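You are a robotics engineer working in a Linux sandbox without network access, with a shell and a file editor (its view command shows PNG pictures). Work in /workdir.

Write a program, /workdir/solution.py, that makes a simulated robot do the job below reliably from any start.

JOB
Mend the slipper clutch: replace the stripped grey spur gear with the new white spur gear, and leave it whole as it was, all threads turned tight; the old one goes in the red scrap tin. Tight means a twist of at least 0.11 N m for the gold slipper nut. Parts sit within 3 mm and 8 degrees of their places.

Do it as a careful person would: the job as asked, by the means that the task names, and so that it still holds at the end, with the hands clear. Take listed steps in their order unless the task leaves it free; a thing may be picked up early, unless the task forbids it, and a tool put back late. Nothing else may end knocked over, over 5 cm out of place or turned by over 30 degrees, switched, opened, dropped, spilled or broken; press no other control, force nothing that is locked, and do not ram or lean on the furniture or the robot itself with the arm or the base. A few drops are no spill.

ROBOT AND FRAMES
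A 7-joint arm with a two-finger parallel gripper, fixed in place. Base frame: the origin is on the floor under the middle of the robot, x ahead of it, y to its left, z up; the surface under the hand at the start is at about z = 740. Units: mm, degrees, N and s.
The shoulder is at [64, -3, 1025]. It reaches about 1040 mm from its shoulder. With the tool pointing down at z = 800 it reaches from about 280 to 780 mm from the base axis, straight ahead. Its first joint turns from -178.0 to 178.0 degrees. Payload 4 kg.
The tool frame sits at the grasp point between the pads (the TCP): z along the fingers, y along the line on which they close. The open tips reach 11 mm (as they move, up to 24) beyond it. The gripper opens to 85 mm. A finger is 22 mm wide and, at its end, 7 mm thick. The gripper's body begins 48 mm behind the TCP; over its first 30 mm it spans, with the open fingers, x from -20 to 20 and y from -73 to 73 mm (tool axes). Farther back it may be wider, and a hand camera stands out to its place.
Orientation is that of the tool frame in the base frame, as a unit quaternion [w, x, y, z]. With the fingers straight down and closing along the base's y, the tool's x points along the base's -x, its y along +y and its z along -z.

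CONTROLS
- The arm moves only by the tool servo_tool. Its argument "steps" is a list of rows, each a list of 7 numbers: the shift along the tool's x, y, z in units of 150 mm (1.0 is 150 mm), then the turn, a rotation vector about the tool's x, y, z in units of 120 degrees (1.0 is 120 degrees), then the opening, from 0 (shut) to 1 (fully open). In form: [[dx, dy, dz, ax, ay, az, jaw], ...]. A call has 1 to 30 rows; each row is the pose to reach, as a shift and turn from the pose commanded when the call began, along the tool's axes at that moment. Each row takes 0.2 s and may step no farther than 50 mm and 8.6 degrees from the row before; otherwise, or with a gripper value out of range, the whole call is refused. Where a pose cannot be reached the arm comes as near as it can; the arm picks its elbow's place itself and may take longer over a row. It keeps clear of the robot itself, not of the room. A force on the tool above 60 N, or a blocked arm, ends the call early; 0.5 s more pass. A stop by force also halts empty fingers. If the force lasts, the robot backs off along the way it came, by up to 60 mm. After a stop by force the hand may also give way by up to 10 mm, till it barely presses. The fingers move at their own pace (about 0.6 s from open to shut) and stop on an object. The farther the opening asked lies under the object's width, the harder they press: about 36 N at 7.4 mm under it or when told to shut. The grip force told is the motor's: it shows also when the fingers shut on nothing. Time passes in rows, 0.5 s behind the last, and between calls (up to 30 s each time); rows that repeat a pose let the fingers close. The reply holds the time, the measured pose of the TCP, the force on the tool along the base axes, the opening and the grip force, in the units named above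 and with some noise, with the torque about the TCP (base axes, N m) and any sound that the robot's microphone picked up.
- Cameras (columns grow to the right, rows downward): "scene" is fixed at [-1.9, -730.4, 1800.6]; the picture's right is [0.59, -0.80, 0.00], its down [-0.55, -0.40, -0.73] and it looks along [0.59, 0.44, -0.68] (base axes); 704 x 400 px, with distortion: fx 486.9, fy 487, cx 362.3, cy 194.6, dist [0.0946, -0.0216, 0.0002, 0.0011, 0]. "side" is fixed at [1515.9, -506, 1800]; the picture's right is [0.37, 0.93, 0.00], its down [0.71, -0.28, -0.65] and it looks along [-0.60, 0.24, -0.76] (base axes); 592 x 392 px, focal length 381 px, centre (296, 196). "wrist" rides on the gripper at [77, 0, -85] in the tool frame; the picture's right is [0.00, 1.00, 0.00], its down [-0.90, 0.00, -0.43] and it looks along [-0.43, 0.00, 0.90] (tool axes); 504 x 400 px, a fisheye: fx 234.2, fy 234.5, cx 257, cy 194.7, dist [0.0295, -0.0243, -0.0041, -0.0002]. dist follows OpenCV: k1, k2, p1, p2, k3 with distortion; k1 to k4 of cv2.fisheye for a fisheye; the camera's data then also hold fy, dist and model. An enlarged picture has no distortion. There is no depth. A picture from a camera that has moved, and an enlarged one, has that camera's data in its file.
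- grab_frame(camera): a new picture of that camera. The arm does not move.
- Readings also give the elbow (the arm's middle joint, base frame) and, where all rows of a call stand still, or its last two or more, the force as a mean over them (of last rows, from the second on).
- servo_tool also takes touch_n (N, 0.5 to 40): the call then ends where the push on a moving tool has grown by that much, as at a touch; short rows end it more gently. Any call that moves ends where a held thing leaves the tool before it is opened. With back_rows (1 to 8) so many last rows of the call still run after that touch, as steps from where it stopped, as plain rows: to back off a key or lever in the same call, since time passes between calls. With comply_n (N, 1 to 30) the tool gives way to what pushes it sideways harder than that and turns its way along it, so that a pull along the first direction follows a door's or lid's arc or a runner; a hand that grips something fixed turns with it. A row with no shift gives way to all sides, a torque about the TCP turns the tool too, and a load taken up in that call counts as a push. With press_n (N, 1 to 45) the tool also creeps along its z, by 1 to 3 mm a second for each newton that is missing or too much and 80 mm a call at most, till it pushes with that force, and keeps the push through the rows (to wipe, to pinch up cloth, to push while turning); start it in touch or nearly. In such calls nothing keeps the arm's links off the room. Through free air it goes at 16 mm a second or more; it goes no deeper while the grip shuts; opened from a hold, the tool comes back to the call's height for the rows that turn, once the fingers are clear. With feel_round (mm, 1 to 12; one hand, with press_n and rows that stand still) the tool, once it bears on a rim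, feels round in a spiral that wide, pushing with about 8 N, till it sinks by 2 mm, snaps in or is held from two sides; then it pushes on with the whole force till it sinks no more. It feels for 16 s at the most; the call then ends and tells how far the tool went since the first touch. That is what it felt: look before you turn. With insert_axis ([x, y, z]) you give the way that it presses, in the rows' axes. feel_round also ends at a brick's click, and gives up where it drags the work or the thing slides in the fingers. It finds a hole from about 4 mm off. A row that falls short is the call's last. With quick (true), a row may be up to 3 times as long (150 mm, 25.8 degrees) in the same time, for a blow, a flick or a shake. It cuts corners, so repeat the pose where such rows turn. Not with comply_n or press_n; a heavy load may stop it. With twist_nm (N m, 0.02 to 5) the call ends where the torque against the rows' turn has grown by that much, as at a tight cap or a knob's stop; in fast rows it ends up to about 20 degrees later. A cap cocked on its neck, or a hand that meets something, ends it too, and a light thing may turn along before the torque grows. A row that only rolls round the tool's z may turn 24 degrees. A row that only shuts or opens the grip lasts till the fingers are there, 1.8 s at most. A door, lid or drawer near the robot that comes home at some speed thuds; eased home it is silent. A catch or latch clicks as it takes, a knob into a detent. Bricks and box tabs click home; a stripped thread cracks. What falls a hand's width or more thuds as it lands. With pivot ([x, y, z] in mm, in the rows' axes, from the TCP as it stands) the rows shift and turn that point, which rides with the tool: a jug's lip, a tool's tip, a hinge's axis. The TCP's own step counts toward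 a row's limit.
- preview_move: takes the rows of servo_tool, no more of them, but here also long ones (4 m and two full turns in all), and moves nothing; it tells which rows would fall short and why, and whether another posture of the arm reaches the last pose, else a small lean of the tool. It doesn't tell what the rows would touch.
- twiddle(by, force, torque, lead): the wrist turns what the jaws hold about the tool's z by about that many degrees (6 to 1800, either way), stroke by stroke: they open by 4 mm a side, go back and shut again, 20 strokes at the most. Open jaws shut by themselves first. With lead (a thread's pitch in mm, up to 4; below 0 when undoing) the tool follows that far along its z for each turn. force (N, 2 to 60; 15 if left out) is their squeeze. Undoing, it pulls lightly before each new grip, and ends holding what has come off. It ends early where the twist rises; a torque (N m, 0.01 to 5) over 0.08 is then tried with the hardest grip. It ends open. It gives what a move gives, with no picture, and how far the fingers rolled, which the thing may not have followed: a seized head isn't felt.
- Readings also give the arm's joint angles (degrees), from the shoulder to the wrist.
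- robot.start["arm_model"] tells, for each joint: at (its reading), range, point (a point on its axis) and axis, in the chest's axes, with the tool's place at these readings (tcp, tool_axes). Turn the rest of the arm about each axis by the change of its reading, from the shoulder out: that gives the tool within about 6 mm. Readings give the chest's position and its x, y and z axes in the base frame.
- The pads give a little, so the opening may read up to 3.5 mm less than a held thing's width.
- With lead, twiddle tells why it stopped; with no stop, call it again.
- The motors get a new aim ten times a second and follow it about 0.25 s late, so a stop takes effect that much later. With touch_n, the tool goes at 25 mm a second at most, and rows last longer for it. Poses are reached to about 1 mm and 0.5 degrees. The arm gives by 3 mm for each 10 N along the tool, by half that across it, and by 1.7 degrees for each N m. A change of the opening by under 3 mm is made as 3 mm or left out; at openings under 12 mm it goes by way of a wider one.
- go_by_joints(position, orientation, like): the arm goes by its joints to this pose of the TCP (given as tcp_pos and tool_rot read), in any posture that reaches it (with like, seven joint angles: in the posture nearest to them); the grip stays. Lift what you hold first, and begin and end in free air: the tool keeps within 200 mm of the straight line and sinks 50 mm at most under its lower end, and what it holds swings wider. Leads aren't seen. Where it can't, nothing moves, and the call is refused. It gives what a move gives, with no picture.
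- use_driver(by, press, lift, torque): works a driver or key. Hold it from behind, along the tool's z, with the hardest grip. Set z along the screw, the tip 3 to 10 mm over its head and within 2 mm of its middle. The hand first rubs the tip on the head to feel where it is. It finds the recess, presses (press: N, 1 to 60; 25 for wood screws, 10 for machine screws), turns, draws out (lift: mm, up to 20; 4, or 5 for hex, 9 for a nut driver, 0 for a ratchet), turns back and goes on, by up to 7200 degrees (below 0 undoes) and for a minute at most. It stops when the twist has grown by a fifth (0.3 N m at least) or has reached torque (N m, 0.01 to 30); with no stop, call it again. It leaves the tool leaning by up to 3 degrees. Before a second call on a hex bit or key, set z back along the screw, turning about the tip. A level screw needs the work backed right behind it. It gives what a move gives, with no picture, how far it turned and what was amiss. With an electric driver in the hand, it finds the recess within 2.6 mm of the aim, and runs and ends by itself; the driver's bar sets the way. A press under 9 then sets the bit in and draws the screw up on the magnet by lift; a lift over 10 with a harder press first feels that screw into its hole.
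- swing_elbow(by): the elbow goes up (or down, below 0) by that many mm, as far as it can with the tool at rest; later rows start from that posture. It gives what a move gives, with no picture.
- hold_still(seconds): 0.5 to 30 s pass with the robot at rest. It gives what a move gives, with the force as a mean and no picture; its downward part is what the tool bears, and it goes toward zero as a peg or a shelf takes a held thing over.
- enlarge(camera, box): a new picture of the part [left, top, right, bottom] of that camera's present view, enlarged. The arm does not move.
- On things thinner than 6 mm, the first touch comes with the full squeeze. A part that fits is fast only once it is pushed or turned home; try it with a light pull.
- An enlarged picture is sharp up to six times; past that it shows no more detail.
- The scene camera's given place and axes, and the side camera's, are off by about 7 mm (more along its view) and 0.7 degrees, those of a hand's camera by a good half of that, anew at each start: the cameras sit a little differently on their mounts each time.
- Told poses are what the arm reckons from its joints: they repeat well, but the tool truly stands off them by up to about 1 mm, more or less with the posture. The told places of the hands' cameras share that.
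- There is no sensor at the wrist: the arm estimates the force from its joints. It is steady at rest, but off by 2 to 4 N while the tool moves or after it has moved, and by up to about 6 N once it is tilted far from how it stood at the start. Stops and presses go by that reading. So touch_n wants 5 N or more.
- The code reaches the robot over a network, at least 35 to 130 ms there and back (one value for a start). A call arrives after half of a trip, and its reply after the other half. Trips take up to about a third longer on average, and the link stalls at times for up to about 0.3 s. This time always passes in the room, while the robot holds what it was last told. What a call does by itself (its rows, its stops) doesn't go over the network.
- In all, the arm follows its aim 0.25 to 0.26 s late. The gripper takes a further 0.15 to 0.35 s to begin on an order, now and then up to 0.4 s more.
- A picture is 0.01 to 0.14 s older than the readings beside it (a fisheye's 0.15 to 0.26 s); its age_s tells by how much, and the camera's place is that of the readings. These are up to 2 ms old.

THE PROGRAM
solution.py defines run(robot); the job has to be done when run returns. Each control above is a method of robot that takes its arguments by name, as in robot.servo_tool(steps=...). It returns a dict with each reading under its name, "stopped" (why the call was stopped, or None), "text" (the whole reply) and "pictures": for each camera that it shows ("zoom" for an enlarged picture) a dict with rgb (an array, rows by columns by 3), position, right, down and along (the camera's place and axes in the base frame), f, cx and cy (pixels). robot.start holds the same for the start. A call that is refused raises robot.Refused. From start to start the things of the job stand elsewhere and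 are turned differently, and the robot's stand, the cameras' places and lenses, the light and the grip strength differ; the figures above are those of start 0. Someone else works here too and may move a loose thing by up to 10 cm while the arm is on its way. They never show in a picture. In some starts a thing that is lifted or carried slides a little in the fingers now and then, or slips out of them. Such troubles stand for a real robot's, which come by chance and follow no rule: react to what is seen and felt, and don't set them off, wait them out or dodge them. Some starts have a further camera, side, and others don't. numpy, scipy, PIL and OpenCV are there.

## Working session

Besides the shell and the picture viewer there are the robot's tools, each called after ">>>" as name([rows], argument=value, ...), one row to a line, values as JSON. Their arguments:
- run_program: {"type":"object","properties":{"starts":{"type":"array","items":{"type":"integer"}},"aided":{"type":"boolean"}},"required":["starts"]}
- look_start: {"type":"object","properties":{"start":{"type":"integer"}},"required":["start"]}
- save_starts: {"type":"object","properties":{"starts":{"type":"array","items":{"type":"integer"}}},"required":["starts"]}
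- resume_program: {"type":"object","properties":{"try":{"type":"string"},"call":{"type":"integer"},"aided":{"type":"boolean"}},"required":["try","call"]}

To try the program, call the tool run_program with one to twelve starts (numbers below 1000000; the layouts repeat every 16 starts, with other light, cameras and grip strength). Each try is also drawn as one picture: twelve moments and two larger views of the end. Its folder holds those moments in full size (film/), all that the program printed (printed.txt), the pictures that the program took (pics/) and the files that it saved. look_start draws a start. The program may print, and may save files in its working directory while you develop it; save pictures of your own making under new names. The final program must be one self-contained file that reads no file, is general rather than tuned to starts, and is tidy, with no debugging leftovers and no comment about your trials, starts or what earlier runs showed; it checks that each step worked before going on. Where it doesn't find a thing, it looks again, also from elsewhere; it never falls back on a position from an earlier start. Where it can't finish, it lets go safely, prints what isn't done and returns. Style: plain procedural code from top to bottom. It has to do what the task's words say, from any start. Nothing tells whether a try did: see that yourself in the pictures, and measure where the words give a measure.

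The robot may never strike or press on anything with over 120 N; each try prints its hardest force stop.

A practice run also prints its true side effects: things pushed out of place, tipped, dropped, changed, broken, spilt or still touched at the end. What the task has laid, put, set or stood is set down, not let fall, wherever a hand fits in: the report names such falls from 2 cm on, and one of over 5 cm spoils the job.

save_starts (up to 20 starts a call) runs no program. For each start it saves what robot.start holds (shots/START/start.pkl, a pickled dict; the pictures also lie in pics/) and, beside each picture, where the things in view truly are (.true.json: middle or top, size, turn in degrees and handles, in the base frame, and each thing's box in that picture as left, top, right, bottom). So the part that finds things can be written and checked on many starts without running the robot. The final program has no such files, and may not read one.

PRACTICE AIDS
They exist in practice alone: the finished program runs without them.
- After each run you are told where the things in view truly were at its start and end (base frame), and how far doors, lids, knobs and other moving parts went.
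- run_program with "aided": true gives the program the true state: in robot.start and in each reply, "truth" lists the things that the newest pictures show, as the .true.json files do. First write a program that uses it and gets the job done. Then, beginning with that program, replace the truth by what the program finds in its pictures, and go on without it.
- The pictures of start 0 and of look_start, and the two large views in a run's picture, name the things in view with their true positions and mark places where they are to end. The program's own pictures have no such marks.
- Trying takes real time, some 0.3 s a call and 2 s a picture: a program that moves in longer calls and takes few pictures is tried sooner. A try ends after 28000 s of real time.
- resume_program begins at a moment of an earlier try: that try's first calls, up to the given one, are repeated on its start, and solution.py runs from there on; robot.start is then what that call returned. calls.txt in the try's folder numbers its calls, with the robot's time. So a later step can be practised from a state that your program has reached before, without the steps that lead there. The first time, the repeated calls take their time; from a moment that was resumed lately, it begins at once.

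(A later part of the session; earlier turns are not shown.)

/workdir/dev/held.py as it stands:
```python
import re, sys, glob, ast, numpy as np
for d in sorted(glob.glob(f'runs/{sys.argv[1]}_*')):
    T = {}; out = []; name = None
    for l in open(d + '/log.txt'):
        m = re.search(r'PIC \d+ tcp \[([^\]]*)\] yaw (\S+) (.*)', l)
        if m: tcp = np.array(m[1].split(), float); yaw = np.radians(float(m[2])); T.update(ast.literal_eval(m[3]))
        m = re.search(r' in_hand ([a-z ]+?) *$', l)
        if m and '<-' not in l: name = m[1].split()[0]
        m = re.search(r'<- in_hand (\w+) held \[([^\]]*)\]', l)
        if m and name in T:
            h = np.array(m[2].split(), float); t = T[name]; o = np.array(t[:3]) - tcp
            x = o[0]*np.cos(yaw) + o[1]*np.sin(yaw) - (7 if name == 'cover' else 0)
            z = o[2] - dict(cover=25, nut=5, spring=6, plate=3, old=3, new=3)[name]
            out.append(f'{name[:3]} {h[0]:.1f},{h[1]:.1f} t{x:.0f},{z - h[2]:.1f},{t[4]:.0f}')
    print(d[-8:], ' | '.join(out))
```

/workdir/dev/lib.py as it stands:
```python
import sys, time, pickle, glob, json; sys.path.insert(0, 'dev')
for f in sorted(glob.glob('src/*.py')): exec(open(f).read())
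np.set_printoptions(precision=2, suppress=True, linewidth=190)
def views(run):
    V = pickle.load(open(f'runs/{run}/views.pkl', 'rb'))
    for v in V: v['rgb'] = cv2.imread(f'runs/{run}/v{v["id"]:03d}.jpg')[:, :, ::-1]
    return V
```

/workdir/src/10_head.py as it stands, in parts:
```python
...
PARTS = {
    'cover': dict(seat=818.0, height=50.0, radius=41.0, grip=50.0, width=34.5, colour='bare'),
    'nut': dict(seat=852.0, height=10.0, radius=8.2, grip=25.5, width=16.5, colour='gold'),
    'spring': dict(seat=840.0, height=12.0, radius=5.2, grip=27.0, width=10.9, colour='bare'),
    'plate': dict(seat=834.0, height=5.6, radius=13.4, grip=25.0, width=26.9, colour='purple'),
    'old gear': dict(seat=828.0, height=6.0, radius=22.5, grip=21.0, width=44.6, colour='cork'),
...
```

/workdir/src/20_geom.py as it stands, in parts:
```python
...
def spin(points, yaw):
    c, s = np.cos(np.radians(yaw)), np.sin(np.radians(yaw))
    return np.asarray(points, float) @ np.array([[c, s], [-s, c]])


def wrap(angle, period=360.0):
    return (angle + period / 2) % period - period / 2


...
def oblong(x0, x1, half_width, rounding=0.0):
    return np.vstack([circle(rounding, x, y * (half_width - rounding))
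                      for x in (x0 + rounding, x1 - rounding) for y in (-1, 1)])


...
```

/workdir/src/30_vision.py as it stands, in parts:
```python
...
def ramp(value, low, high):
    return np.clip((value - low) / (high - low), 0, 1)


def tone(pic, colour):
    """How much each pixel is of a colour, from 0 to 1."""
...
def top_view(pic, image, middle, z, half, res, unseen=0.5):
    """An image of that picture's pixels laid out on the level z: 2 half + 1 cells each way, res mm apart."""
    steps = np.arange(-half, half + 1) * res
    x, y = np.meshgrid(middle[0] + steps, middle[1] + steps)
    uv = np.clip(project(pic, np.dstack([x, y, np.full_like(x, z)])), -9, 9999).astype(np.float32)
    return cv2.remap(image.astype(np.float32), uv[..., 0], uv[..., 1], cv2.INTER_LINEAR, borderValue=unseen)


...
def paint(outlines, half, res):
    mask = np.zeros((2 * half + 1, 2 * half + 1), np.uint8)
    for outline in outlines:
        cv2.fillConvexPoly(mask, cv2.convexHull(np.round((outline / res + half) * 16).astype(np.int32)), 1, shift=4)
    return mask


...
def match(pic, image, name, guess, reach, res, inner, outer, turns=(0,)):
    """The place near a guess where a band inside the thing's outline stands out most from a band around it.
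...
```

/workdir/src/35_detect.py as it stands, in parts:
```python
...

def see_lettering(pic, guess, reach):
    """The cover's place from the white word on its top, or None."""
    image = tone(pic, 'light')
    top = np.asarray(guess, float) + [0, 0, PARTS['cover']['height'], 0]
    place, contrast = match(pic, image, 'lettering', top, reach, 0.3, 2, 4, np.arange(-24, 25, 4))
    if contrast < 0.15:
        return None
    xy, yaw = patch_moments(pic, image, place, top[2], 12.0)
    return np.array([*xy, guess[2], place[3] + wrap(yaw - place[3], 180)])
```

View /workdir/m.png

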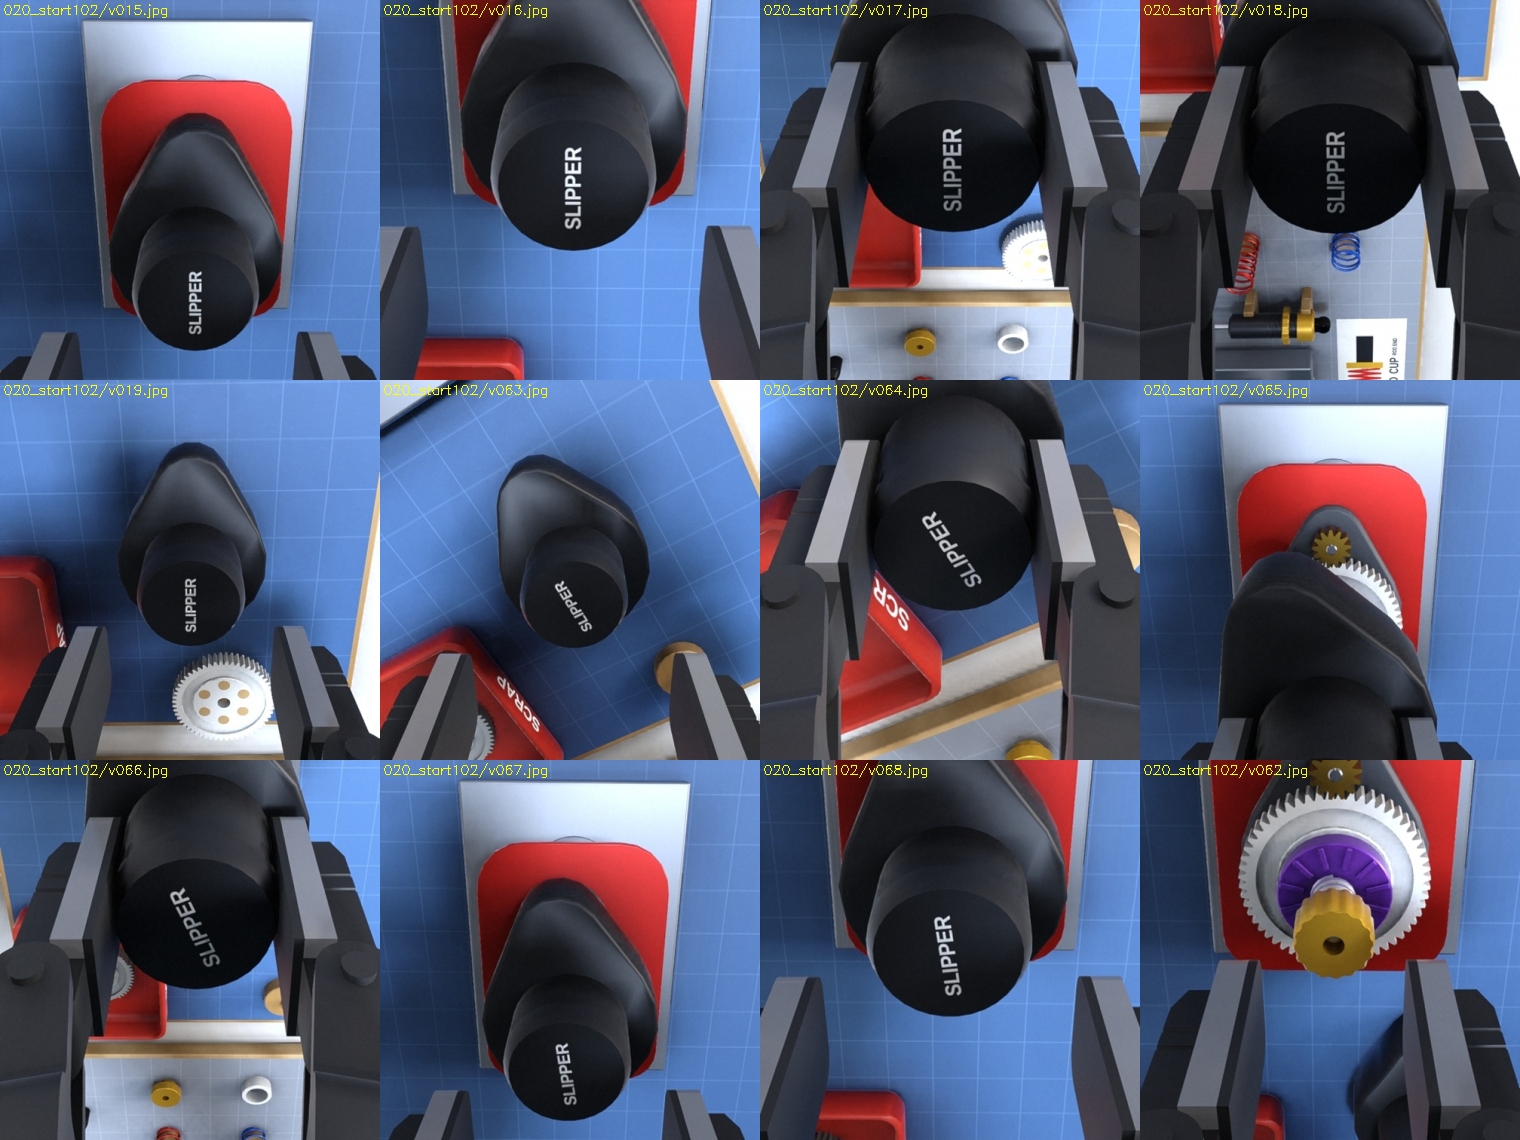

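```bash
cd /workdir && for s in 103 104 106 107 108; do echo == $s; awk '/put_on cover/{f=1} f' runs/020_start$s/log.txt | cut -c1-230 | sed -E 's/ +/ /g'; done
```

```text
== 103
 703.7 put_on cover
 703.7 over_gearbox 923.00
 706.1 . [556. 86.6 922.3] yaw -76.0 F [2.1, -0.9, -0.8] gap 33.1 q7 -68.3 
 707.1 . [555.8 87.1 922.8] yaw -44.7 F [0.9, -1.7, -1.1] gap 33.1 q7 -49.6 
 709.3 . [667.7 14.2 923.8] yaw -44.9 F [1.1, 0.9, -0.8] gap 33.1 q7 -41.6 
 710.4 . [667.7 14.2 923.3] yaw -44.9 F [1.2, 0.9, -0.8] gap 33.1 q7 -41.6 
 710.4 PIC 68 tcp [667.7 14.2 923.3] yaw -44.9 {'cover': (666.0, 9.0, 898.0, -105.0, 0)}
 710.4 closely <pic 68> red mount [668.52 13.48 818. -44.89] 25 5 3 <arr> -> [[668.35 13.59 818. -45.38] 0.54] 
 710.4 see gearbox <pic 68> [668.52 13.48 818. -44.89] 25 -> [668.35 13.59 818. -45.38] 
 710.4 <- over_gearbox True 
 710.4 in_hand cover
 710.4 PIC 69 tcp [667.7 14.2 923.3] yaw -44.9 {}
 710.4 see cover <pic 69> [ 667.65 14.37 872.7 -102.79] 8 -> [ 667.48 14.2 872.7 -100.95] 
 710.4 <- in_hand True held [ -0.15 -0.16 -50.6 -56.03] 
 713.2 . [667.7 14.5 909.1] yaw 11.5 F [1.0, 0.4, 1.7] gap 33.1 q7 9.1 
 715.5 . [668.3 14.6 880.9] yaw 11.4 F [1.2, -0.5, -0.2] gap 35.3 q7 9.0 
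 715.5 lower [668.46 13.78 868.6 ] 8 tries=1
 719.1 . [668.9 14.7 870.6] yaw 11.4 F [-1.9, -0.8, 6.9] gap 35.3 q7 8.9 
 719.1 <- lower False 
 721.7 . [669.9 15.6 866.6] yaw 11.6 F [-6.2, 0.3, 27.7] gap 35.3 q7 8.9 
 723.5 . [670.7 15.2 866.5] yaw 11.6 F [1.5, 0.2, 0.0] gap 49.0 q7 8.9 
 725.5 . [669.1 14.2 911.4] yaw 11.3 F [-0.5, -0.7, -1.6] gap 49.0 q7 9.2 
 726.7 . [669.2 14. 910.7] yaw 11.3 F [-1.2, -1.2, -0.2] gap 44.1 q7 9.3 
 729.5 . [669.1 14.4 948.6] yaw 11.3 F [0.6, -0.1, -1.6] gap 44.1 q7 9.0 
 729.5 over_gearbox 915.00
 730.8 . [669.4 13.3 948.5] yaw -45.9 F [1.7, -2.3, -0.1] gap 44.1 q7 -30.1 
 731.7 . [668.6 13.5 914.6] yaw -45.6 F [0.7, 0.2, 0.2] gap 44.1 q7 -29.0 
 732.9 . [668.6 13. 914.6] yaw -45.6 F [-0.2, 0.5, 0.8] gap 44.1 q7 -29.0 
 732.9 PIC 70 tcp [668.6 13. 914.6] yaw -45.6 {'cover': (673.0, 10.0, 844.0, -45.0, 0)}
 732.9 closely <pic 70> red mount [668.35 13.59 818. -45.38] 25 5 3 <arr> -> [[668.38 13.6 818. -44.99] 0.52] 
 732.9 see gearbox <pic 70> [668.35 13.59 818. -45.38] 25 -> [668.38 13.6 818. -44.99] 
 732.9 <- over_gearbox True 
 732.9 seated cover
 732.9 PIC 71 tcp [668.6 13. 914.6] yaw -45.6 {}
 732.9 see cover <pic 71> [668.38 13.6 818. -44.99] 10 -> [667.8 14.23 818. -44.68] 
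 732.9 <- seated True 
 732.9 <- put_on None 
 734.3 . [668.2 13.1 934.9] yaw -45.6 F [0.7, -1.1, -0.9] gap 44.1 q7 -29.8 
== 104
 696.6 put_on cover
 696.6 over_gearbox 923.00
 698.3 . [577.3 20.8 923.8] yaw 131.6 F [-1.4, -2.1, 0.2] gap 32.8 q7 95.4 
 701.1 . [577.9 21.2 922.9] yaw -44.8 F [-0.3, -1.6, 1.9] gap 32.8 q7 -12.3 
 702.8 . [703.4 -21.3 922.3] yaw -45.2 F [-0.6, -0.5, 0.3] gap 32.8 q7 -22.0 
 703.9 . [703.2 -21. 922.5] yaw -45.3 F [-0.1, -0.7, 0.2] gap 32.8 q7 -22.0 
 703.9 PIC 65 tcp [703.2 -21. 922.5] yaw -45.3 {'cover': (708.0, -25.0, 897.0, -42.0, 1)}
 703.9 closely <pic 65> red mount [703.14 -20.84 818. -45.12] 25 5 3 <arr> -> [[703.53 -20.77 818. -45.14] 0.58] 
 703.9 see gearbox <pic 65> [703.14 -20.84 818. -45.12] 25 -> [703.53 -20.77 818. -45.14] 
 703.9 <- over_gearbox True 
 703.9 in_hand cover
 703.9 PIC 66 tcp [703.2 -21. 922.5] yaw -45.3 {}
 703.9 see cover <pic 66> [700.75 -18.04 872. -45.12] 8 -> [703.67 -21.68 872. -43.56] 
 703.9 <- in_hand True held [ 0.81 -0.15 -50.5 1.72] 
 705.5 . [703.1 -19.6 907.8] yaw -46.2 F [-0.3, -1.2, 1.3] gap 33.9 q7 -22.3 
 707.7 . [703.4 -20. 879.9] yaw -46.2 F [-1.8, -0.9, 1.1] gap 35.3 q7 -21.2 
 707.7 lower [703.08 -20.08 868.5 ] 8 tries=1
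 711.2 . [703.4 -20.6 869.7] yaw -46.3 F [-3.1, -2.5, 7.3] gap 35.3 q7 -20.8 
 711.2 <- lower True 
 713.9 . [704.2 -21. 864.7] yaw -46.4 F [-8.1, -2.2, 26.6] gap 35.3 q7 -20.5 {'heard': 'snap'}
 715.9 . [704.1 -21. 864.6] yaw -46.4 F [-1.2, -1.1, 1.0] gap 48.7 q7 -20.5 
 717.9 . [703.5 -20.9 912. ] yaw -46.1 F [-0.9, -1.0, -0.1] gap 48.7 q7 -23.0 
 719.1 . [703.5 -20.8 911.9] yaw -46.1 F [-0.9, -0.9, -0.1] gap 44.0 q7 -23.0 
 721.3 . [704. -20.6 950.7] yaw -46.4 F [-0.2, 0.7, 1.2] gap 44.0 q7 -25.4 
 721.3 over_gearbox 915.00
 722.1 . [703.7 -20.7 915.1] yaw -45.2 F [-0.9, -1.1, 1.3] gap 44.0 q7 -21.6 
 723.2 . [703.3 -20.7 914.9] yaw -45.2 F [-0.9, -1.4, 1.5] gap 44.0 q7 -21.5 
 723.2 PIC 67 tcp [703.3 -20.7 914.9] yaw -45.2 {'cover': (708.0, -25.0, 843.0, -44.0, 0)}
 723.2 closely <pic 67> red mount [703.53 -20.77 818. -45.14] 25 5 3 <arr> -> [[703.65 -20.83 818. -45.31] 0.55] 
 723.2 see gearbox <pic 67> [703.53 -20.77 818. -45.14] 25 -> [703.65 -20.83 818. -45.31] 
 723.2 <- over_gearbox True 
 723.2 seated cover
 723.2 PIC 68 tcp [703.3 -20.7 914.9] yaw -45.2 {}
 723.2 see cover <pic 68> [703.65 -20.83 818. -45.31] 10 -> [703.77 -20.98 818. -43.1 ] 
 723.2 <- seated True 
 723.2 <- put_on None 
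 724.6 . [702.7 -20.4 934.7] yaw -45.2 F [-0.2, -0.9, 0.3] gap 44.0 q7 -22.9 
== 106
 701.5 put_on cover
 701.5 over_gearbox 923.00
 703.0 . [630. 4.5 922.6] yaw 127.9 F [-0.4, 0.4, 0.1] gap 32.4 q7 106.3 
 705.8 . [629.6 4.4 922.3] yaw -45.1 F [-1.1, 0.9, 0.0] gap 32.4 q7 -8.9 
 707.2 . [738.4 -57.1 922.2] yaw -45.0 F [-2.5, 1.0, 0.0] gap 32.4 q7 -24.1 
 708.3 . [738.2 -56.6 922.6] yaw -45.0 F [-1.9, 0.1, 0.0] gap 32.4 q7 -24.0 
 708.3 PIC 65 tcp [738.2 -56.6 922.6] yaw -45.0 {'cover': (743.0, -60.0, 897.0, -38.0, 0)}
 708.3 closely <pic 65> red mount [738.57 -56.37 818. -45.11] 25 5 3 <arr> -> [[738.53 -56.16 818. -45.06] 0.57] 
 708.3 see gearbox <pic 65> [738.57 -56.37 818. -45.11] 25 -> [738.53 -56.16 818. -45.06] 
 708.3 <- over_gearbox True 
 708.3 in_hand cover
 708.3 PIC 66 tcp [738.2 -56.6 922.6] yaw -45.0 {}
 708.3 see cover <pic 66> [736.19 -53.26 872.6 -46.31] 8 -> [738.33 -56.57 872.6 -38.54] 
 708.3 <- in_hand True held [ 0.07 0.12 -50. 6.49] 
 709.7 . [738.8 -56.6 907.6] yaw -50.7 F [-0.9, 1.0, 1.4] gap 33.6 q7 -28.7 
 711.7 . [738.4 -56. 879.4] yaw -51.1 F [-2.0, 1.3, 1.5] gap 34.8 q7 -27.2 
 711.7 lower [738.4 -56.17 868. ] 8 tries=1
 715.3 . [738.9 -56.6 869. ] yaw -51.1 F [-2.8, 1.3, 5.2] gap 34.8 q7 -26.6 
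 715.3 <- lower True 
 717.9 . [739.1 -56.9 866.2] yaw -51.3 F [-6.5, 1.3, 26.3] gap 34.8 q7 -26.1 {'heard': 'snap'}
 720.0 . [739.1 -56.9 866.1] yaw -51.4 F [-2.1, 0.8, -0.1] gap 48.8 q7 -26.2 
 722.0 . [739.2 -56.6 910.1] yaw -50.6 F [-0.6, 1.6, 0.3] gap 48.8 q7 -30.1 
 723.1 . [739.3 -56.4 909.9] yaw -50.4 F [0.0, 1.7, 0.5] gap 43.6 q7 -30.1 
 725.1 . [738.8 -56.2 949.4] yaw -51.0 F [-1.2, 1.5, 0.4] gap 43.6 q7 -33.7 
 725.1 over_gearbox 915.00
 725.9 . [739.1 -56.4 915.4] yaw -44.8 F [-1.7, 1.3, -0.1] gap 43.6 q7 -23.5 
 727.0 . [738.5 -55.5 915. ] yaw -45.0 F [-1.5, 1.1, 0.3] gap 43.6 q7 -23.8 
 727.0 PIC 67 tcp [738.5 -55.5 915. ] yaw -45.0 {'cover': (744.0, -60.0, 843.0, -44.0, 0)}
 727.0 closely <pic 67> red mount [738.53 -56.16 818. -45.06] 25 5 3 <arr> -> [[738.49 -56.26 818. -44.91] 0.53] 
 727.0 see gearbox <pic 67> [738.53 -56.16 818. -45.06] 25 -> [738.49 -56.26 818. -44.91] 
 727.0 <- over_gearbox True 
 727.0 seated cover
 727.0 PIC 68 tcp [738.5 -55.5 915. ] yaw -45.0 {}
 727.0 see cover <pic 68> [738.49 -56.26 818. -44.91] 10 -> [738.64 -56.15 818. -43.72] 
 727.0 <- seated True 
 727.0 <- put_on None 
 728.2 . [738.7 -56. 933.9] yaw -45.0 F [-1.7, 1.1, 1.0] gap 43.6 q7 -25.7 
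== 107
 671.1 put_on cover
 671.1 over_gearbox 923.00
 672.6 . [ 488.9 -415.8 923.5] yaw -90.0 F [-0.6, 0.4, -0.3] gap 32.4 q7 -39.8 
 673.9 . [ 432.3 -561.6 921.7] yaw -90.0 F [-0.3, 0.2, 0.5] gap 32.4 q7 -29.5 
 674.9 . [ 432.2 -561.4 922.3] yaw -90.0 F [-0.6, 0.4, 0.5] gap 32.4 q7 -29.5 
 674.9 PIC 65 tcp [ 432.2 -561.4 922.3] yaw -90.0 {'cover': (432.0, -568.0, 897.0, -91.0, 0)}
 674.9 closely <pic 65> red mount [ 432.51 -561.95 818. -89.9 ] 25 5 3 <arr> -> [[ 432.41 -561.97 818. -89.95] 0.55] 
 674.9 see gearbox <pic 65> [ 432.51 -561.95 818. -89.9 ] 25 -> [ 432.41 -561.97 818. -89.95] 
 674.9 <- over_gearbox True 
 674.9 in_hand cover
 674.9 PIC 66 tcp [ 432.2 -561.4 922.3] yaw -90.0 {}
 674.9 see cover <pic 66> [ 432.38 -562.64 872. -90.05] 8 -> [ 431.85 -562.78 872. -92.35] 
 674.9 <- in_hand True held [ 1.38 -0.35 -50.3 -2.35] 
 676.4 . [ 432.9 -560.9 907.8] yaw -87.1 F [-1.0, 0.1, 1.4] gap 34.0 q7 -26.6 
 678.3 . [ 432.4 -560.7 879.4] yaw -87.1 F [-1.6, 1.7, 1.4] gap 35.3 q7 -26.3 
 678.3 lower [ 432.69 -560.57 868.3 ] 8 tries=1
 681.8 . [ 432.4 -561.2 869.5] yaw -87.2 F [-2.9, 0.3, 6.1] gap 35.3 q7 -26.4 
 681.8 <- lower True 
 684.4 . [ 432.7 -561.3 869. ] yaw -87.4 F [-6.7, 7.5, 27.8] gap 35.3 q7 -26.4 
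 686.4 . [ 432.8 -561.4 869.1] yaw -87.4 F [-1.1, 0.6, 1.5] gap 48.8 q7 -26.3 
 688.4 . [ 432.4 -561.4 909.2] yaw -86.7 F [-1.3, 0.2, 1.6] gap 48.8 q7 -26.2 
 689.5 . [ 432.4 -561.3 909. ] yaw -86.7 F [-1.3, 0.2, 1.7] gap 43.9 q7 -26.2 
 691.5 . [ 433.1 -561.8 947.6] yaw -86.7 F [-0.1, 0.1, 1.0] gap 43.9 q7 -26.8 
 691.5 over_gearbox 915.00
 692.4 . [ 431.8 -561.7 914.3] yaw -90.0 F [-1.1, 0.6, -1.3] gap 43.9 q7 -29.4 
 693.5 . [ 432. -561.8 915. ] yaw -90.0 F [-1.4, 0.6, -0.2] gap 43.9 q7 -29.4 
 693.5 PIC 67 tcp [ 432. -561.8 915. ] yaw -90.0 {'new': (433.0, -562.0, 831.0, -90.0, 0), 'cover': (433.0, -569.0, 844.0, -89.0, 0)}
 693.5 closely <pic 67> red mount [ 432.41 -561.97 818. -89.95] 25 5 3 <arr> -> [[ 432.89 -561.88 818. -90.02] 0.55] 
 693.5 see gearbox <pic 67> [ 432.41 -561.97 818. -89.95] 25 -> [ 432.89 -561.88 818. -90.02] 
 693.5 <- over_gearbox True 
 693.5 seated cover
 693.5 PIC 68 tcp [ 432. -561.8 915. ] yaw -90.0 {}
 693.5 see cover <pic 68> [ 432.89 -561.88 818. -90.02] 10 -> [ 432.65 -561.78 818. -87.96] 
 693.5 <- seated True 
 693.5 <- put_on None 
 694.6 . [ 432. -561.8 934.5] yaw -90.0 F [-0.8, -0.1, 0.1] gap 43.9 q7 -29.7 
== 108
 684.7 put_on cover
 684.7 over_gearbox 923.00
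 686.9 . [564.5 102. 921.7] yaw -15.2 F [-0.5, -0.9, -0.4] gap 32.4 q7 -34.1 
 687.9 . [563.8 102.6 922.6] yaw -44.8 F [0.6, 0.3, -0.3] gap 32.4 q7 -52.4 
 689.2 . [703.1 49.9 922.7] yaw -44.9 F [-2.1, -0.1, -0.1] gap 32.4 q7 -46.2 
 690.2 . [703.1 50.2 922.6] yaw -44.9 F [-1.7, -0.6, -0.3] gap 32.4 q7 -46.2 
 690.2 PIC 65 tcp [703.1 50.2 922.6] yaw -44.9 {'cover': (704.0, 44.0, 897.0, -76.0, 0)}
 690.2 closely <pic 65> red mount [703.26 50.24 818. -44.88] 25 5 3 <arr> -> [[703.2 50.58 818. -45.43] 0.51] 
 690.2 see gearbox <pic 65> [703.26 50.24 818. -44.88] 25 -> [703.2 50.58 818. -45.43] 
 690.2 <- over_gearbox True 
 690.2 in_hand cover
 690.2 PIC 66 tcp [703.1 50.2 922.6] yaw -44.9 {}
 690.2 see cover <pic 66> [702.39 50.32 872.4 -72.53] 8 -> [702.6 49.86 872.4 -72.12] 
 690.2 <- in_hand True held [ -0.11 -0.6 -50.2 -27.2 ] 
 692.0 . [703.6 51.4 907.2] yaw -17.6 F [-0.9, -0.8, 1.6] gap 33.5 q7 -21.1 
 694.0 . [703.7 51.6 879.8] yaw -17.7 F [-0.5, 0.1, 1.0] gap 35.1 q7 -21.1 
 694.0 lower [703.49 51.12 868.2 ] 8 tries=1
 697.5 . [703.8 50.6 870.1] yaw -17.7 F [-2.9, -0.9, 6.7] gap 35.1 q7 -21.1 
 697.5 <- lower False 
 700.1 . [704.8 51.1 867.6] yaw -17.6 F [-7.5, -0.9, 27.2] gap 35.1 q7 -21.2 
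 702.0 . [704.6 51.1 867.6] yaw -17.5 F [-0.5, 0.3, 0.9] gap 48.9 q7 -21.1 
 704.0 . [703.7 50.4 909.7] yaw -17.5 F [-0.5, 0.1, -1.0] gap 48.9 q7 -20.7 
 705.1 . [703.7 50.4 910. ] yaw -17.5 F [-1.1, -0.7, -1.1] gap 44.0 q7 -20.7 
 707.1 . [704.4 51.3 949.5] yaw -18.1 F [-0.5, -1.1, -0.3] gap 44.0 q7 -21.5 
 707.1 over_gearbox 915.00
 708.2 . [704.1 50.4 949.4] yaw -45.0 F [1.2, 0.3, 0.0] gap 44.0 q7 -41.2 
 709.6 . [703.8 50.4 916.9] yaw -45.5 F [-0.2, 0.3, -0.8] gap 44.0 q7 -40.8 
 710.7 . [703.7 50.5 916.5] yaw -45.5 F [-0.2, 0.3, -0.8] gap 44.0 q7 -40.8 
 710.7 PIC 67 tcp [703.7 50.5 916.5] yaw -45.5 {'cover': (708.0, 46.0, 844.0, -46.0, 0)}
 710.7 closely <pic 67> red mount [703.2 50.58 818. -45.43] 25 5 3 <arr> -> [[703.29 50.11 818. -45.06] 0.51] 
 710.7 see gearbox <pic 67> [703.2 50.58 818. -45.43] 25 -> [703.29 50.11 818. -45.06] 
 710.7 <- over_gearbox True 
 710.7 seated cover
 710.7 PIC 68 tcp [703.7 50.5 916.5] yaw -45.5 {}
 710.7 see cover <pic 68> [703.29 50.11 818. -45.06] 10 -> [702.74 50.69 818. -44.87] 
 710.7 <- seated True 
 710.7 <- put_on None 
 712.6 . [703.6 50. 933.7] yaw -45.5 F [0.8, -0.6, 0.2] gap 44.0 q7 -41.2 
```

```bash
cd /workdir && python dev/held.py 020 | sed 's/ | /|/g'; echo; awk '/put_on nut/{f=1} f' runs/020_start101/log.txt | cut -c1-200 | sed -E 's/ +/ /g' | head -40
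```

```text
start100 cov -0.1,-0.2 t-1,0.5,0|cov -4.5,3.0 t-1,0.2,0|nut 1.5,-0.5 t0,-0.3,1|nut 1.7,0.0 t1,-0.2,1|spr -0.1,0.0 t-0,0.6,1|spr -0.1,0.0 t0,1.2,1|pla 0.0,-0.1 t0,0.2,0
start101 cov 0.6,-0.3 t0,1.0,0|cov -4.0,1.7 t-0,0.5,0|nut 1.4,-0.9 t0,0.2,1|nut 2.1,-1.0 t1,-0.4,0|spr 0.6,0.0 t1,0.1,0|spr 0.6,0.0 t1,0.7,0|pla -0.4,-0.4 t0,0.4,0|pla -0.5,-0.4 t-0,0.6,1|old -0.9,-0.3 t-0,0.7,0|old -0.3,-0.2 t-0,0.1,0|new -0.5,-0.1 t-0,1.1,2|new -0.6,-0.5 t0,1.1,2|pla 0.1,-0.0 t-0,0.4,0|pla 0.8,-0.4 t1,0.5,0|spr 0.2,-0.0 t-1,1.2,0|spr 0.2,0.0 t-0,1.5,1|nut -0.9,-0.7 t-1,1.7,0|nut -1.2,-0.7 t0,1.5,0
start102 cov 1.2,0.6 t-0,0.2,0|cov 0.5,0.2 t-0,0.7,0|nut 1.1,0.3 t1,1.0,1|nut 0.6,0.4 t1,0.7,1|spr -0.3,-0.0 t0,0.9,0|spr -0.3,-0.0 t-1,0.3,0|pla -0.3,0.1 t-0,0.9,0|pla -0.8,-0.0 t-0,0.9,0|old 0.3,0.2 t0,0.4,2|old -0.1,-0.1 t-0,0.6,1|new -0.1,-0.6 t1,0.6,2|new -0.5,0.0 t1,0.5,2|pla 0.0,0.0 t0,0.6,0|pla 0.3,0.5 t0,-0.3,0|spr -0.3,0.0 t0,1.0,1|spr -0.3,-0.0 t0,1.0,1|nut 0.3,-0.3 t0,0.2,0|nut -0.1,0.4 t-1,0.6,0|cov -0.0,0.4 t-2,0.6,0|cov 1.7,0.1 t-1,0.4,0
start103 cov 0.1,0.1 t-2,0.1,0|cov -1.5,0.1 t-3,-0.0,0|nut 1.2,-0.2 t-0,0.4,1|nut 1.0,0.2 t-0,0.1,1|spr -0.3,0.0 t-1,0.1,0|spr -0.3,0.0 t-0,1.1,0|pla -0.2,-0.2 t-1,0.9,0|pla -1.0,0.7 t-1,0.9,0|old -0.6,0.2 t-1,0.7,1|old -0.2,0.5 t-0,-0.3,1|new -0.2,-0.2 t-1,0.7,1|new -0.5,-0.1 t-1,0.7,1|pla -0.8,0.4 t-1,0.2,1|pla 0.0,0.3 t-1,0.4,1|spr -0.2,0.0 t-1,-0.1,0|spr -0.2,0.0 t-1,0.5,0|nut -0.6,-0.2 t-2,0.2,0|nut -0.9,-0.3 t-2,0.6,0|cov -0.2,0.1 t-4,-0.2,0|cov -0.1,-0.2 t-5,0.3,0
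start104 cov 1.5,-0.3 t-0,0.0,0|cov -2.0,1.3 t0,-0.1,0|nut -0.7,-0.6 t0,2.4,1|nut -0.2,-0.3 t1,2.4,1|spr -0.8,0.0 t-1,0.4,0|spr -0.8,0.0 t-1,0.4,0|pla 0.0,-0.1 t-0,0.0,0|pla -0.9,-0.0 t-1,0.6,0|old -0.5,-0.2 t-0,0.9,1|old -0.8,-0.7 t-0,0.7,1|new -0.8,-0.3 t-0,1.0,2|new -0.5,-0.1 t0,1.2,2|pla 0.3,-0.2 t-0,0.2,0|pla 0.5,-0.1 t0,-0.1,0|spr -0.9,-0.0 t-2,1.0,0|spr -0.9,-0.0 t-2,0.5,0|nut -0.3,0.3 t-1,0.1,0|nut -0.7,-0.3 t-2,0.2,0|cov -3.8,0.3 t0,0.7,0|cov 0.8,-0.1 t-1,0.0,1
start105 cov 1.4,0.4 t1,-0.1,0|cov 1.0,0.2 t0,0.2,0|nut 4.9,0.7 t1,-3.6,1|nut 4.5,0.0 t1,-3.3,1|spr -0.4,0.0 t-0,0.3,0|spr -0.4,0.0 t0,0.9,0|pla -0.3,0.3 t0,0.9,0|pla -1.0,1.1 t-0,0.7,0|old -0.4,0.3 t0,0.1,1|old -1.1,0.6 t-0,1.3,1|new 0.1,0.4 t0,0.4,2|new -0.4,0.4 t1,1.9,2|pla -0.2,0.3 t0,1.0,2|pla 0.3,0.4 t0,0.2,1|spr -0.3,-0.0 t-0,2.8,1|spr -0.3,-0.0 t-1,2.6,1|nut -0.1,0.4 t400,-16.0,0|nut -0.7,0.1 t99,-128.9,0
start106 cov -0.2,0.2 t-1,0.5,0|cov -3.5,2.0 t-0,-0.5,0|nut 0.9,-0.2 t-0,0.0,2|nut 0.8,0.3 t-1,-0.2,2|spr -0.0,-0.0 t0,1.7,0|spr -0.0,-0.0 t0,0.7,0|pla -0.3,-0.2 t0,1.2,0|pla 0.8,-0.2 t0,0.2,0|old -0.6,0.1 t0,0.6,2|old -0.6,0.2 t-0,0.6,2|new -1.2,0.1 t-0,1.1,3|new -1.1,-0.2 t-0,1.2,3|pla -0.4,-0.3 t-2,0.4,0|pla -0.6,-0.1 t-1,0.5,1|spr -0.2,-0.0 t-2,1.0,0|spr -0.2,0.0 t-1,1.3,0|nut 0.7,-1.1 t-1,-0.0,0|nut 0.1,-0.0 t-0,0.6,0|cov -3.8,0.9 t-1,0.6,0|cov 0.1,0.1 t-1,-0.6,0
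start107 cov 0.3,0.0 t-1,-0.4,0|cov 0.7,0.0 t-1,0.0,0|nut 2.4,-0.1 t0,-1.7,0|nut 1.2,0.6 t-1,-1.5,1|spr 0.4,0.0 t-0,-0.1,0|spr 0.4,-0.0 t1,1.0,0|pla 0.3,0.2 t0,0.9,0|pla -0.1,0.2 t1,1.1,0|old -0.6,-0.1 t-1,0.5,1|old -1.1,-0.2 t-1,1.3,0|new 0.5,0.2 t1,0.0,0|new 0.2,0.2 t1,0.6,0|pla 0.1,0.1 t1,0.7,0|pla 0.2,0.1 t-0,0.3,1|spr -0.1,-0.0 t-2,0.0,0|spr -0.1,-0.0 t-1,0.0,0|nut -0.5,0.2 t-2,0.4,0|nut -0.1,0.1 t-1,0.2,0|cov 1.2,0.2 t-0,-0.4,0|cov 1.4,-0.3 t-0,0.0,0
start108 cov 0.2,-0.2 t-0,-0.1,0|cov 0.5,-0.5 t-1,0.2,0|nut 1.3,-0.1 t1,0.2,1|nut 0.7,-0.9 t-0,0.2,0|spr -0.4,0.0 t-0,0.7,0|spr -0.4,0.0 t0,0.5,0|pla -0.6,-0.2 t-0,1.1,0|pla -0.1,-0.3 t-1,0.0,0|old 0.1,-0.6 t1,0.9,1|old 0.6,-0.5 t0,1.0,1|new -0.3,-0.0 t-1,0.2,2|new -0.8,-0.3 t0,0.6,2|pla -0.4,-0.6 t-1,0.7,1|pla -0.0,-0.5 t-0,0.8,0|spr 0.4,0.0 t-0,0.1,1|spr 0.4,0.0 t-0,0.3,2|nut -0.2,-0.1 t-1,0.2,0|nut 0.0,-0.7 t0,1.0,0|cov -0.6,-0.4 t-1,-0.4,0|cov -0.1,-0.6 t-2,-0.4,0
start109 cov 0.8,-0.0 t0,0.3,0|cov -3.7,2.0 t-0,-0.1,0|nut -0.5,-0.1 t-1,0.8,1|nut -2.2,-0.3 t-0,3.4,1|spr 0.1,-0.0 t0,1.0,0|spr 0.1,0.0 t-0,0.4,0|pla 0.5,-0.1 t1,0.8,0|pla 0.5,-0.3 t0,0.6,0|old -0.4,-0.5 t0,0.4,1|old -0.3,-0.5 t1,0.5,1|new -0.3,-0.4 t-0,0.4,0|new -0.6,-0.1 t-0,1.1,0|pla -0.6,0.1 t-1,0.2,1|pla -0.8,0.1 t-1,0.8,0|spr 0.0,-0.0 t-1,0.4,0|spr 0.0,0.0 t0,0.5,0|nut 0.0,-0.3 t-0,0.2,0|nut -0.1,-0.1 t-1,0.6,0|cov -2.9,1.1 t-1,-0.2,0|cov 0.9,0.2 t1,-0.1,0
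start110 cov -0.1,0.0 t-1,0.1,0|cov -0.5,-0.2 t-1,0.4,1|nut 1.6,-0.3 t-0,-1.0,0|nut 1.4,0.1 t0,-0.6,0|spr 0.3,0.0 t0,0.7,0|spr 0.3,-0.0 t1,0.9,0|pla -0.0,0.0 t0,0.1,0|pla 0.0,-0.6 t0,0.8,0|old -0.8,0.1 t-0,0.3,2|old -0.9,0.3 t0,1.2,2|new 0.7,-0.4 t1,0.6,1|new 0.2,0.0 t1,0.4,1|pla -0.2,-0.1 t-1,0.1,1|pla -1.0,-0.1 t-1,0.3,1|spr -0.4,-0.0 t-1,0.4,0|spr -0.4,-0.0 t-1,1.1,0|nut -1.8,-0.3 t-0,2.3,6|nut -2.8,-0.0 t-1,2.9,6|cov -0.1,0.2 t-1,-0.4,0|cov 0.2,0.0 t-2,0.1,0
start111 cov -0.2,0.1 t-1,0.6,1|cov -0.7,1.3 t-1,0.3,0|nut 0.3,-0.1 t-1,-0.2,1|nut 0.6,0.1 t-0,-0.2,1|spr -0.2,0.0 t-1,0.7,0|spr -0.2,-0.0 t-1,0.4,0|pla -0.5,-0.2 t-0,0.5,0|pla -0.4,0.2 t-1,0.6,0|old -0.0,-0.0 t-0,0.6,2|old -2.1,-0.1 t-0,2.1,1|new -1.2,0.1 t0,0.8,2|new -1.4,0.0 t-0,1.2,2|pla 0.2,-0.1 t1,0.4,0|pla 0.3,0.2 t1,0.9,0|spr 0.2,-0.0 t-0,0.4,0|spr 0.2,-0.0 t-1,0.8,0|nut -6.0,0.0 t-3,4.7,4|nut -5.8,0.2 t-3,4.6,4

 451.8 put_on nut
 451.8 over_gearbox 905.00
 453.2 . [ 379.8 -558.9 905.1] yaw -90.3 F [-0.9, 1.2, -0.4] gap 16.3 q7 -10.1 
 454.4 . [ 382.5 -462.1 905.3] yaw -89.8 F [-1.1, -0.8, 0.1] gap 16.3 q7 -6.5 
 455.4 . [ 382.9 -462. 904.8] yaw -89.8 F [-1.5, -0.8, 0.2] gap 16.3 q7 -6.6 
 455.4 PIC 59 tcp [ 382.9 -462. 904.8] yaw -89.8 {'nut': (383.0, -462.0, 886.0, 75.0, 0)}
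 455.4 closely <pic 59> red mount [ 382.8 -462.12 818. -89.89] 25 5 3 <arr> -> [[ 382.76 -462.15 818. -89.85] 0.75] 
 455.4 see gearbox <pic 59> [ 382.8 -462.12 818. -89.89] 25 -> [ 382.76 -462.15 818. -89.85] 
 455.4 <- over_gearbox True 
 455.4 in_hand nut
 455.4 PIC 60 tcp [ 382.9 -462. 904.8] yaw -89.8 {}
 455.4 closely <pic 60> gold nut [ 382.22 -461.13 879.5 -89.72] 8 14 3 -> [[ 382.17 -460.81 879.5 -89.72] 0.83] 
 455.4 see nut <pic 60> [ 382.22 -461.13 879.5 -89.72] 8 -> [ 382.17 -460.81 879.5 -89.72] 
 455.4 <- in_hand True held [ -1.19 -0.73 -25.3 0.12] 
 456.7 . [ 383.8 -463.5 888.3] yaw -89.8 F [-1.3, 0.6, -0.1] gap 16.3 q7 -6.1 
 456.7 lower [ 383.49 -463.34 881.3 ] 5 tries=1
 459.1 . [ 383.8 -463.6 882.4] yaw -89.8 F [-0.9, 0.0, 2.4] gap 16.3 q7 -5.4 stopped in row 9: the force on the tool changed by as much as was asked; the commanded pose now lies on the row's line
 459.1 <- lower True 
 459.1 twiddle by=1080 lead=0.80 force=30 torque=0.15
 480.4 . [ 383.9 -463.6 879.6] yaw -70.0 F [-0.1, 1.1, -0.5] gap 3.6 q7 6.5 the grip shut on nothing {'fingers rolled': 160.0, 'strokes': 2}
 480.4 <- twiddle the grip shut on nothing 
 480.4 twiddle by=1080 lead=0.80 force=30 torque=0.15
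 543.2 . [ 382.5 -461.9 879.3] yaw 109.3 F [-0.5, -0.3, -0.9] gap 12.8 q7 -165.2 {'fingers rolled': 900.0, 'strokes': 6}
 543.2 <- twiddle 
 543.2 twiddle by=1080 lead=0.80 force=30 torque=0.15
 615.4 . [ 383.1 -461. 880. ] yaw 108.9 F [1.0, 0.4, 0.0] gap 12.8 q7 -166.0 {'fingers rolled': 900.0, 'strokes': 6}
 615.4 <- twiddle 
 615.4 twiddle by=1080 lead=0.80 force=30 torque=0.15
 640.9 . [ 382. -461.5 882.7] yaw -143.6 F [0.1, 1.4, 1.9] gap 0.0 q7 -71.4 the grip shut on nothing {'fingers rolled': 69.0, 'strokes': 2}
 640.9 <- twiddle the grip shut on nothing 
 640.9 twiddle by=1080 lead=0.80 force=30 torque=0.15
 642.9 . [ 382.1 -461.9 882.7] yaw -143.6 F [0.2, 0.9, 1.0] gap 0.0 q7 -71.4 the jaws are shut, and hold nothing {'fingers rolled': 0.0, 'strokes': 0}
 642.9 <- twiddle the jaws are shut, and hold nothing 
 644.9 . [ 382.2 -462.8 935. ] yaw -89.5 F [-0.3, -0.3, -0.5] gap 0.0 q7 -24.9 
```

```bash
cd /workdir && python - <<'EOF'
import re
s = open('src/35_detect.py').read()
i = s.index('def see_lettering')
s = s[:i] + '''def see_lettering(pic, guess, reach):
    """The cover's place from the white word on its top, or None."""
    top = np.asarray(guess, float) + [0, 0, PARTS['cover']['height'], 0]
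    size = int(1.8 * pic['f'] / np.linalg.norm(top[:3] - pic['position'])) | 1
    light = tone(pic, 'light')
    strokes = cv2.morphologyEx(light, cv2.MORPH_TOPHAT, cv2.getStructuringElement(cv2.MORPH_ELLIPSE, (size, size)))
    place, contrast = match(pic, ramp(strokes, 0.08, 0.2), 'lettering', top, reach, 0.3, 2, 3, np.arange(-24, 25, 4))
    if contrast < 0.25:
        return None
    half, res = 130, 0.1
    view = top_view(pic, strokes, place, top[2], half, res) * paint([spin(oblong(-11.5, 11.5, 3), place[3])], half, res)
    rows, columns = np.nonzero(view > np.maximum(cv2.dilate(view, np.ones((31, 31))) / 2, 0.1))
    middle, sides, turn = cv2.minAreaRect(((np.c_[columns, rows] - half) * res).astype(np.float32))
    if abs(max(sides) - 19.5) > 2 or min(sides) > 4.8:
        return None
    return np.array([*(place[:2] + middle), guess[2], place[3] + wrap(turn - place[3], 90)])


'''
open('src/35_detect.py','w').write(s)
EOF
cat > dev/t_letter.py <<'EOF'
exec(open('dev/lib.py').read())
import re
out=[]
for d in sorted(glob.glob('runs/020_*')):
    run=d[5:]; V=views(run); T={}
    ids=[(int(m[1]), np.array(m[2].split(),float)) for l in open(d+'/log.txt') for m in [re.search(r'see cover <pic (\d+)> \[([^\]]*)\]', l)] if m]
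    line=[]
    for i,g in ids:
        for v in V[:i+1]: T.update(v['truth'])
        t=T['cover']; v=V[i]
        c=np.array(t[:2])-spin([7,0],t[3])
        r=see_lettering(v, np.r_[g[:3], t[3]+7], 12)
        if r is None: line.append(f'p{i} None'); continue
        e=spin(r[:2]-c,-t[3]); h=spin(r[:2]-v['tcp'][:2], -np.degrees(np.arctan2(v['tool'][1,0],v['tool'][0,0])))
        line.append(f'p{i} {e[0]:.1f},{e[1]:.1f},{wrap(r[3]-t[3]):.1f}'+(f' h{h[0]:.1f},{h[1]:.1f}' if v['gap']<36 else ''))
    print(run[-3:], ' | '.join(line))
EOF
python dev/t_letter.py
```

```text
100 p16 0.7,0.4,0.0 | p17 0.2,0.0,0.0 h-0.8,-0.3 | p18 0.6,0.1,0.0 h-0.9,0.3 | p19 0.2,-0.1,0.6
101 p16 -0.1,-0.1,0.0 | p17 -0.2,0.1,0.0 h0.1,-0.3 | p18 0.1,-0.3,0.0 h-0.4,0.0 | p19 0.8,-0.5,1.0
102 p16 0.1,0.2,0.3 | p17 0.3,0.8,0.0 h-0.0,0.8 | p18 0.4,0.6,0.4 h0.0,0.2 | p19 0.9,0.2,0.4 | p63 0.6,-0.1,0.6 | p64 0.8,0.2,-1.3 h-0.3,0.2 | p66 0.6,-0.2,-1.2 h0.4,0.2 | p68 -1.5,1.6,0.1
103 p16 0.9,-0.3,0.0 | p17 1.2,-0.3,-0.5 h-0.5,0.1 | p18 1.1,0.6,0.6 h-1.5,0.1 | p19 0.6,0.5,0.8 | p66 0.7,0.7,-0.9 | p67 0.3,0.2,2.0 h-0.2,0.1 | p69 1.3,-0.2,0.9 h-0.5,-0.1 | p71 0.1,-0.7,0.0
104 p16 0.5,-0.3,0.0 | p17 0.7,-0.4,-4.1 h0.3,-0.3 | p18 0.9,0.7,-0.0 h1.1,0.2 | p19 0.9,1.0,0.3 | p63 0.6,1.0,0.4 | p64 -0.3,0.1,-0.6 h-0.1,-0.0 | p66 0.7,-0.4,-0.7 h-0.1,-0.2 | p68 0.9,-0.1,0.0
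105 p16 -0.6,0.8,0.0 | p17 -1.3,0.5,0.3 h-0.2,0.4 | p18 None | p19 0.1,1.1,-0.9
106 p16 -0.3,-0.5,0.0 | p17 0.1,-0.7,0.3 h-0.8,0.1 | p18 0.3,0.7,0.0 h-0.0,0.2 | p19 0.1,0.3,-0.4 | p63 0.2,0.3,-0.6 | p64 0.3,0.5,-0.9 h-0.3,0.2 | p66 0.5,-0.2,-0.9 h-0.6,-0.0 | p68 0.2,-1.0,-0.5
107 p16 0.4,-0.6,0.0 | p17 1.0,-0.4,0.0 h-0.3,-0.0 | p18 1.4,0.1,0.0 h0.1,-0.0 | p19 0.5,-0.8,0.4 | p63 0.1,-0.4,0.4 | p64 0.9,0.5,0.4 h0.7,0.2 | p66 0.8,-0.1,0.6 h0.4,-0.2 | p68 -0.5,-0.3,0.3
108 p16 0.9,-0.4,0.0 | p17 -0.2,-0.4,0.0 h-0.4,-0.2 | p18 0.5,-1.3,0.2 h-0.1,-0.6 | p19 0.4,0.2,-0.3 | p63 -0.8,-0.3,0.1 | p64 0.0,-1.2,1.8 h-0.9,-1.0 | p66 0.3,-0.1,2.1 h-0.7,-0.4 | p68 -0.3,-0.6,0.7
109 p16 0.0,0.4,0.0 | p17 -0.1,0.0,-0.7 h0.2,-0.1 | p18 0.0,0.4,-0.3 h-0.1,0.0 | p19 0.4,0.2,-0.6 | p63 1.2,0.8,-0.7 | p64 1.0,-0.3,-0.9 h0.6,0.1 | p66 -0.6,0.0,-1.0 h0.1,0.1 | p68 -1.4,-0.1,0.1
110 p16 -0.3,0.3,0.0 | p17 -0.1,0.5,0.0 h-0.7,0.0 | p18 -0.2,-0.2,-0.3 h-0.9,-0.2 | p19 -0.4,0.4,0.4 | p63 -0.2,0.2,0.4 | p64 -0.2,0.5,-1.1 h-0.2,0.1 | p66 0.7,0.2,-2.1 h-0.4,-0.2 | p68 -1.9,0.9,-0.4
111 p16 0.1,-0.1,0.0 | p17 0.1,0.2,0.2 h-0.8,-0.0 | p18 -0.3,0.0,-0.5 h-1.1,1.2 | p19 0.5,-0.2,-0.5
```

```bash
cd /workdir && cat > dev/t_letter2.py <<'EOF'
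exec(open('dev/lib.py').read())
import re
ims=[]
for run,i in (('104',17),('105',18),('108',66),('110',66),('103',67),('111',18)):
    d='runs/020_start'+run; V=views(d[5:]); T={}
    g={int(m[1]): np.array(m[2].split(),float) for l in open(d+'/log.txt') for m in [re.search(r'see cover <pic (\d+)> \[([^\]]*)\]', l)] if m}[i]
    for v in V[:i+1]: T.update(v['truth'])
    t=T['cover']; pic=V[i]
    top=np.r_[np.array(t[:2])-spin([7,0],t[3]), g[2]+50, t[3]]
    size = int(1.8 * pic['f'] / np.linalg.norm(top[:3] - pic['position'])) | 1
    light = tone(pic, 'light')
    strokes = cv2.morphologyEx(light, cv2.MORPH_TOPHAT, cv2.getStructuringElement(cv2.MORPH_ELLIPSE, (size, size)))
    a=top_view(pic, light, top, top[2], 130, .1); b=top_view(pic, strokes, top, top[2], 130, .1)
    print(size, b.max(), np.percentile(b,90))
    ims.append(np.vstack([a*170,b*400, 255*(b>np.maximum(cv2.dilate(b, np.ones((31, 31))) / 2, 0.1))])[::-1])
cv2.imwrite('m.png', np.clip(np.hstack(ims),0,255).astype(np.uint8))
EOF
python dev/t_letter2.py
```

```text
13 1.0525628 0.097437665
13 0.96377385 0.120998666
13 1.038249 0.0722468
13 1.0266868 0.05499121
13 0.9200761 0.060456216
13 1.0011662 0.051311646
```

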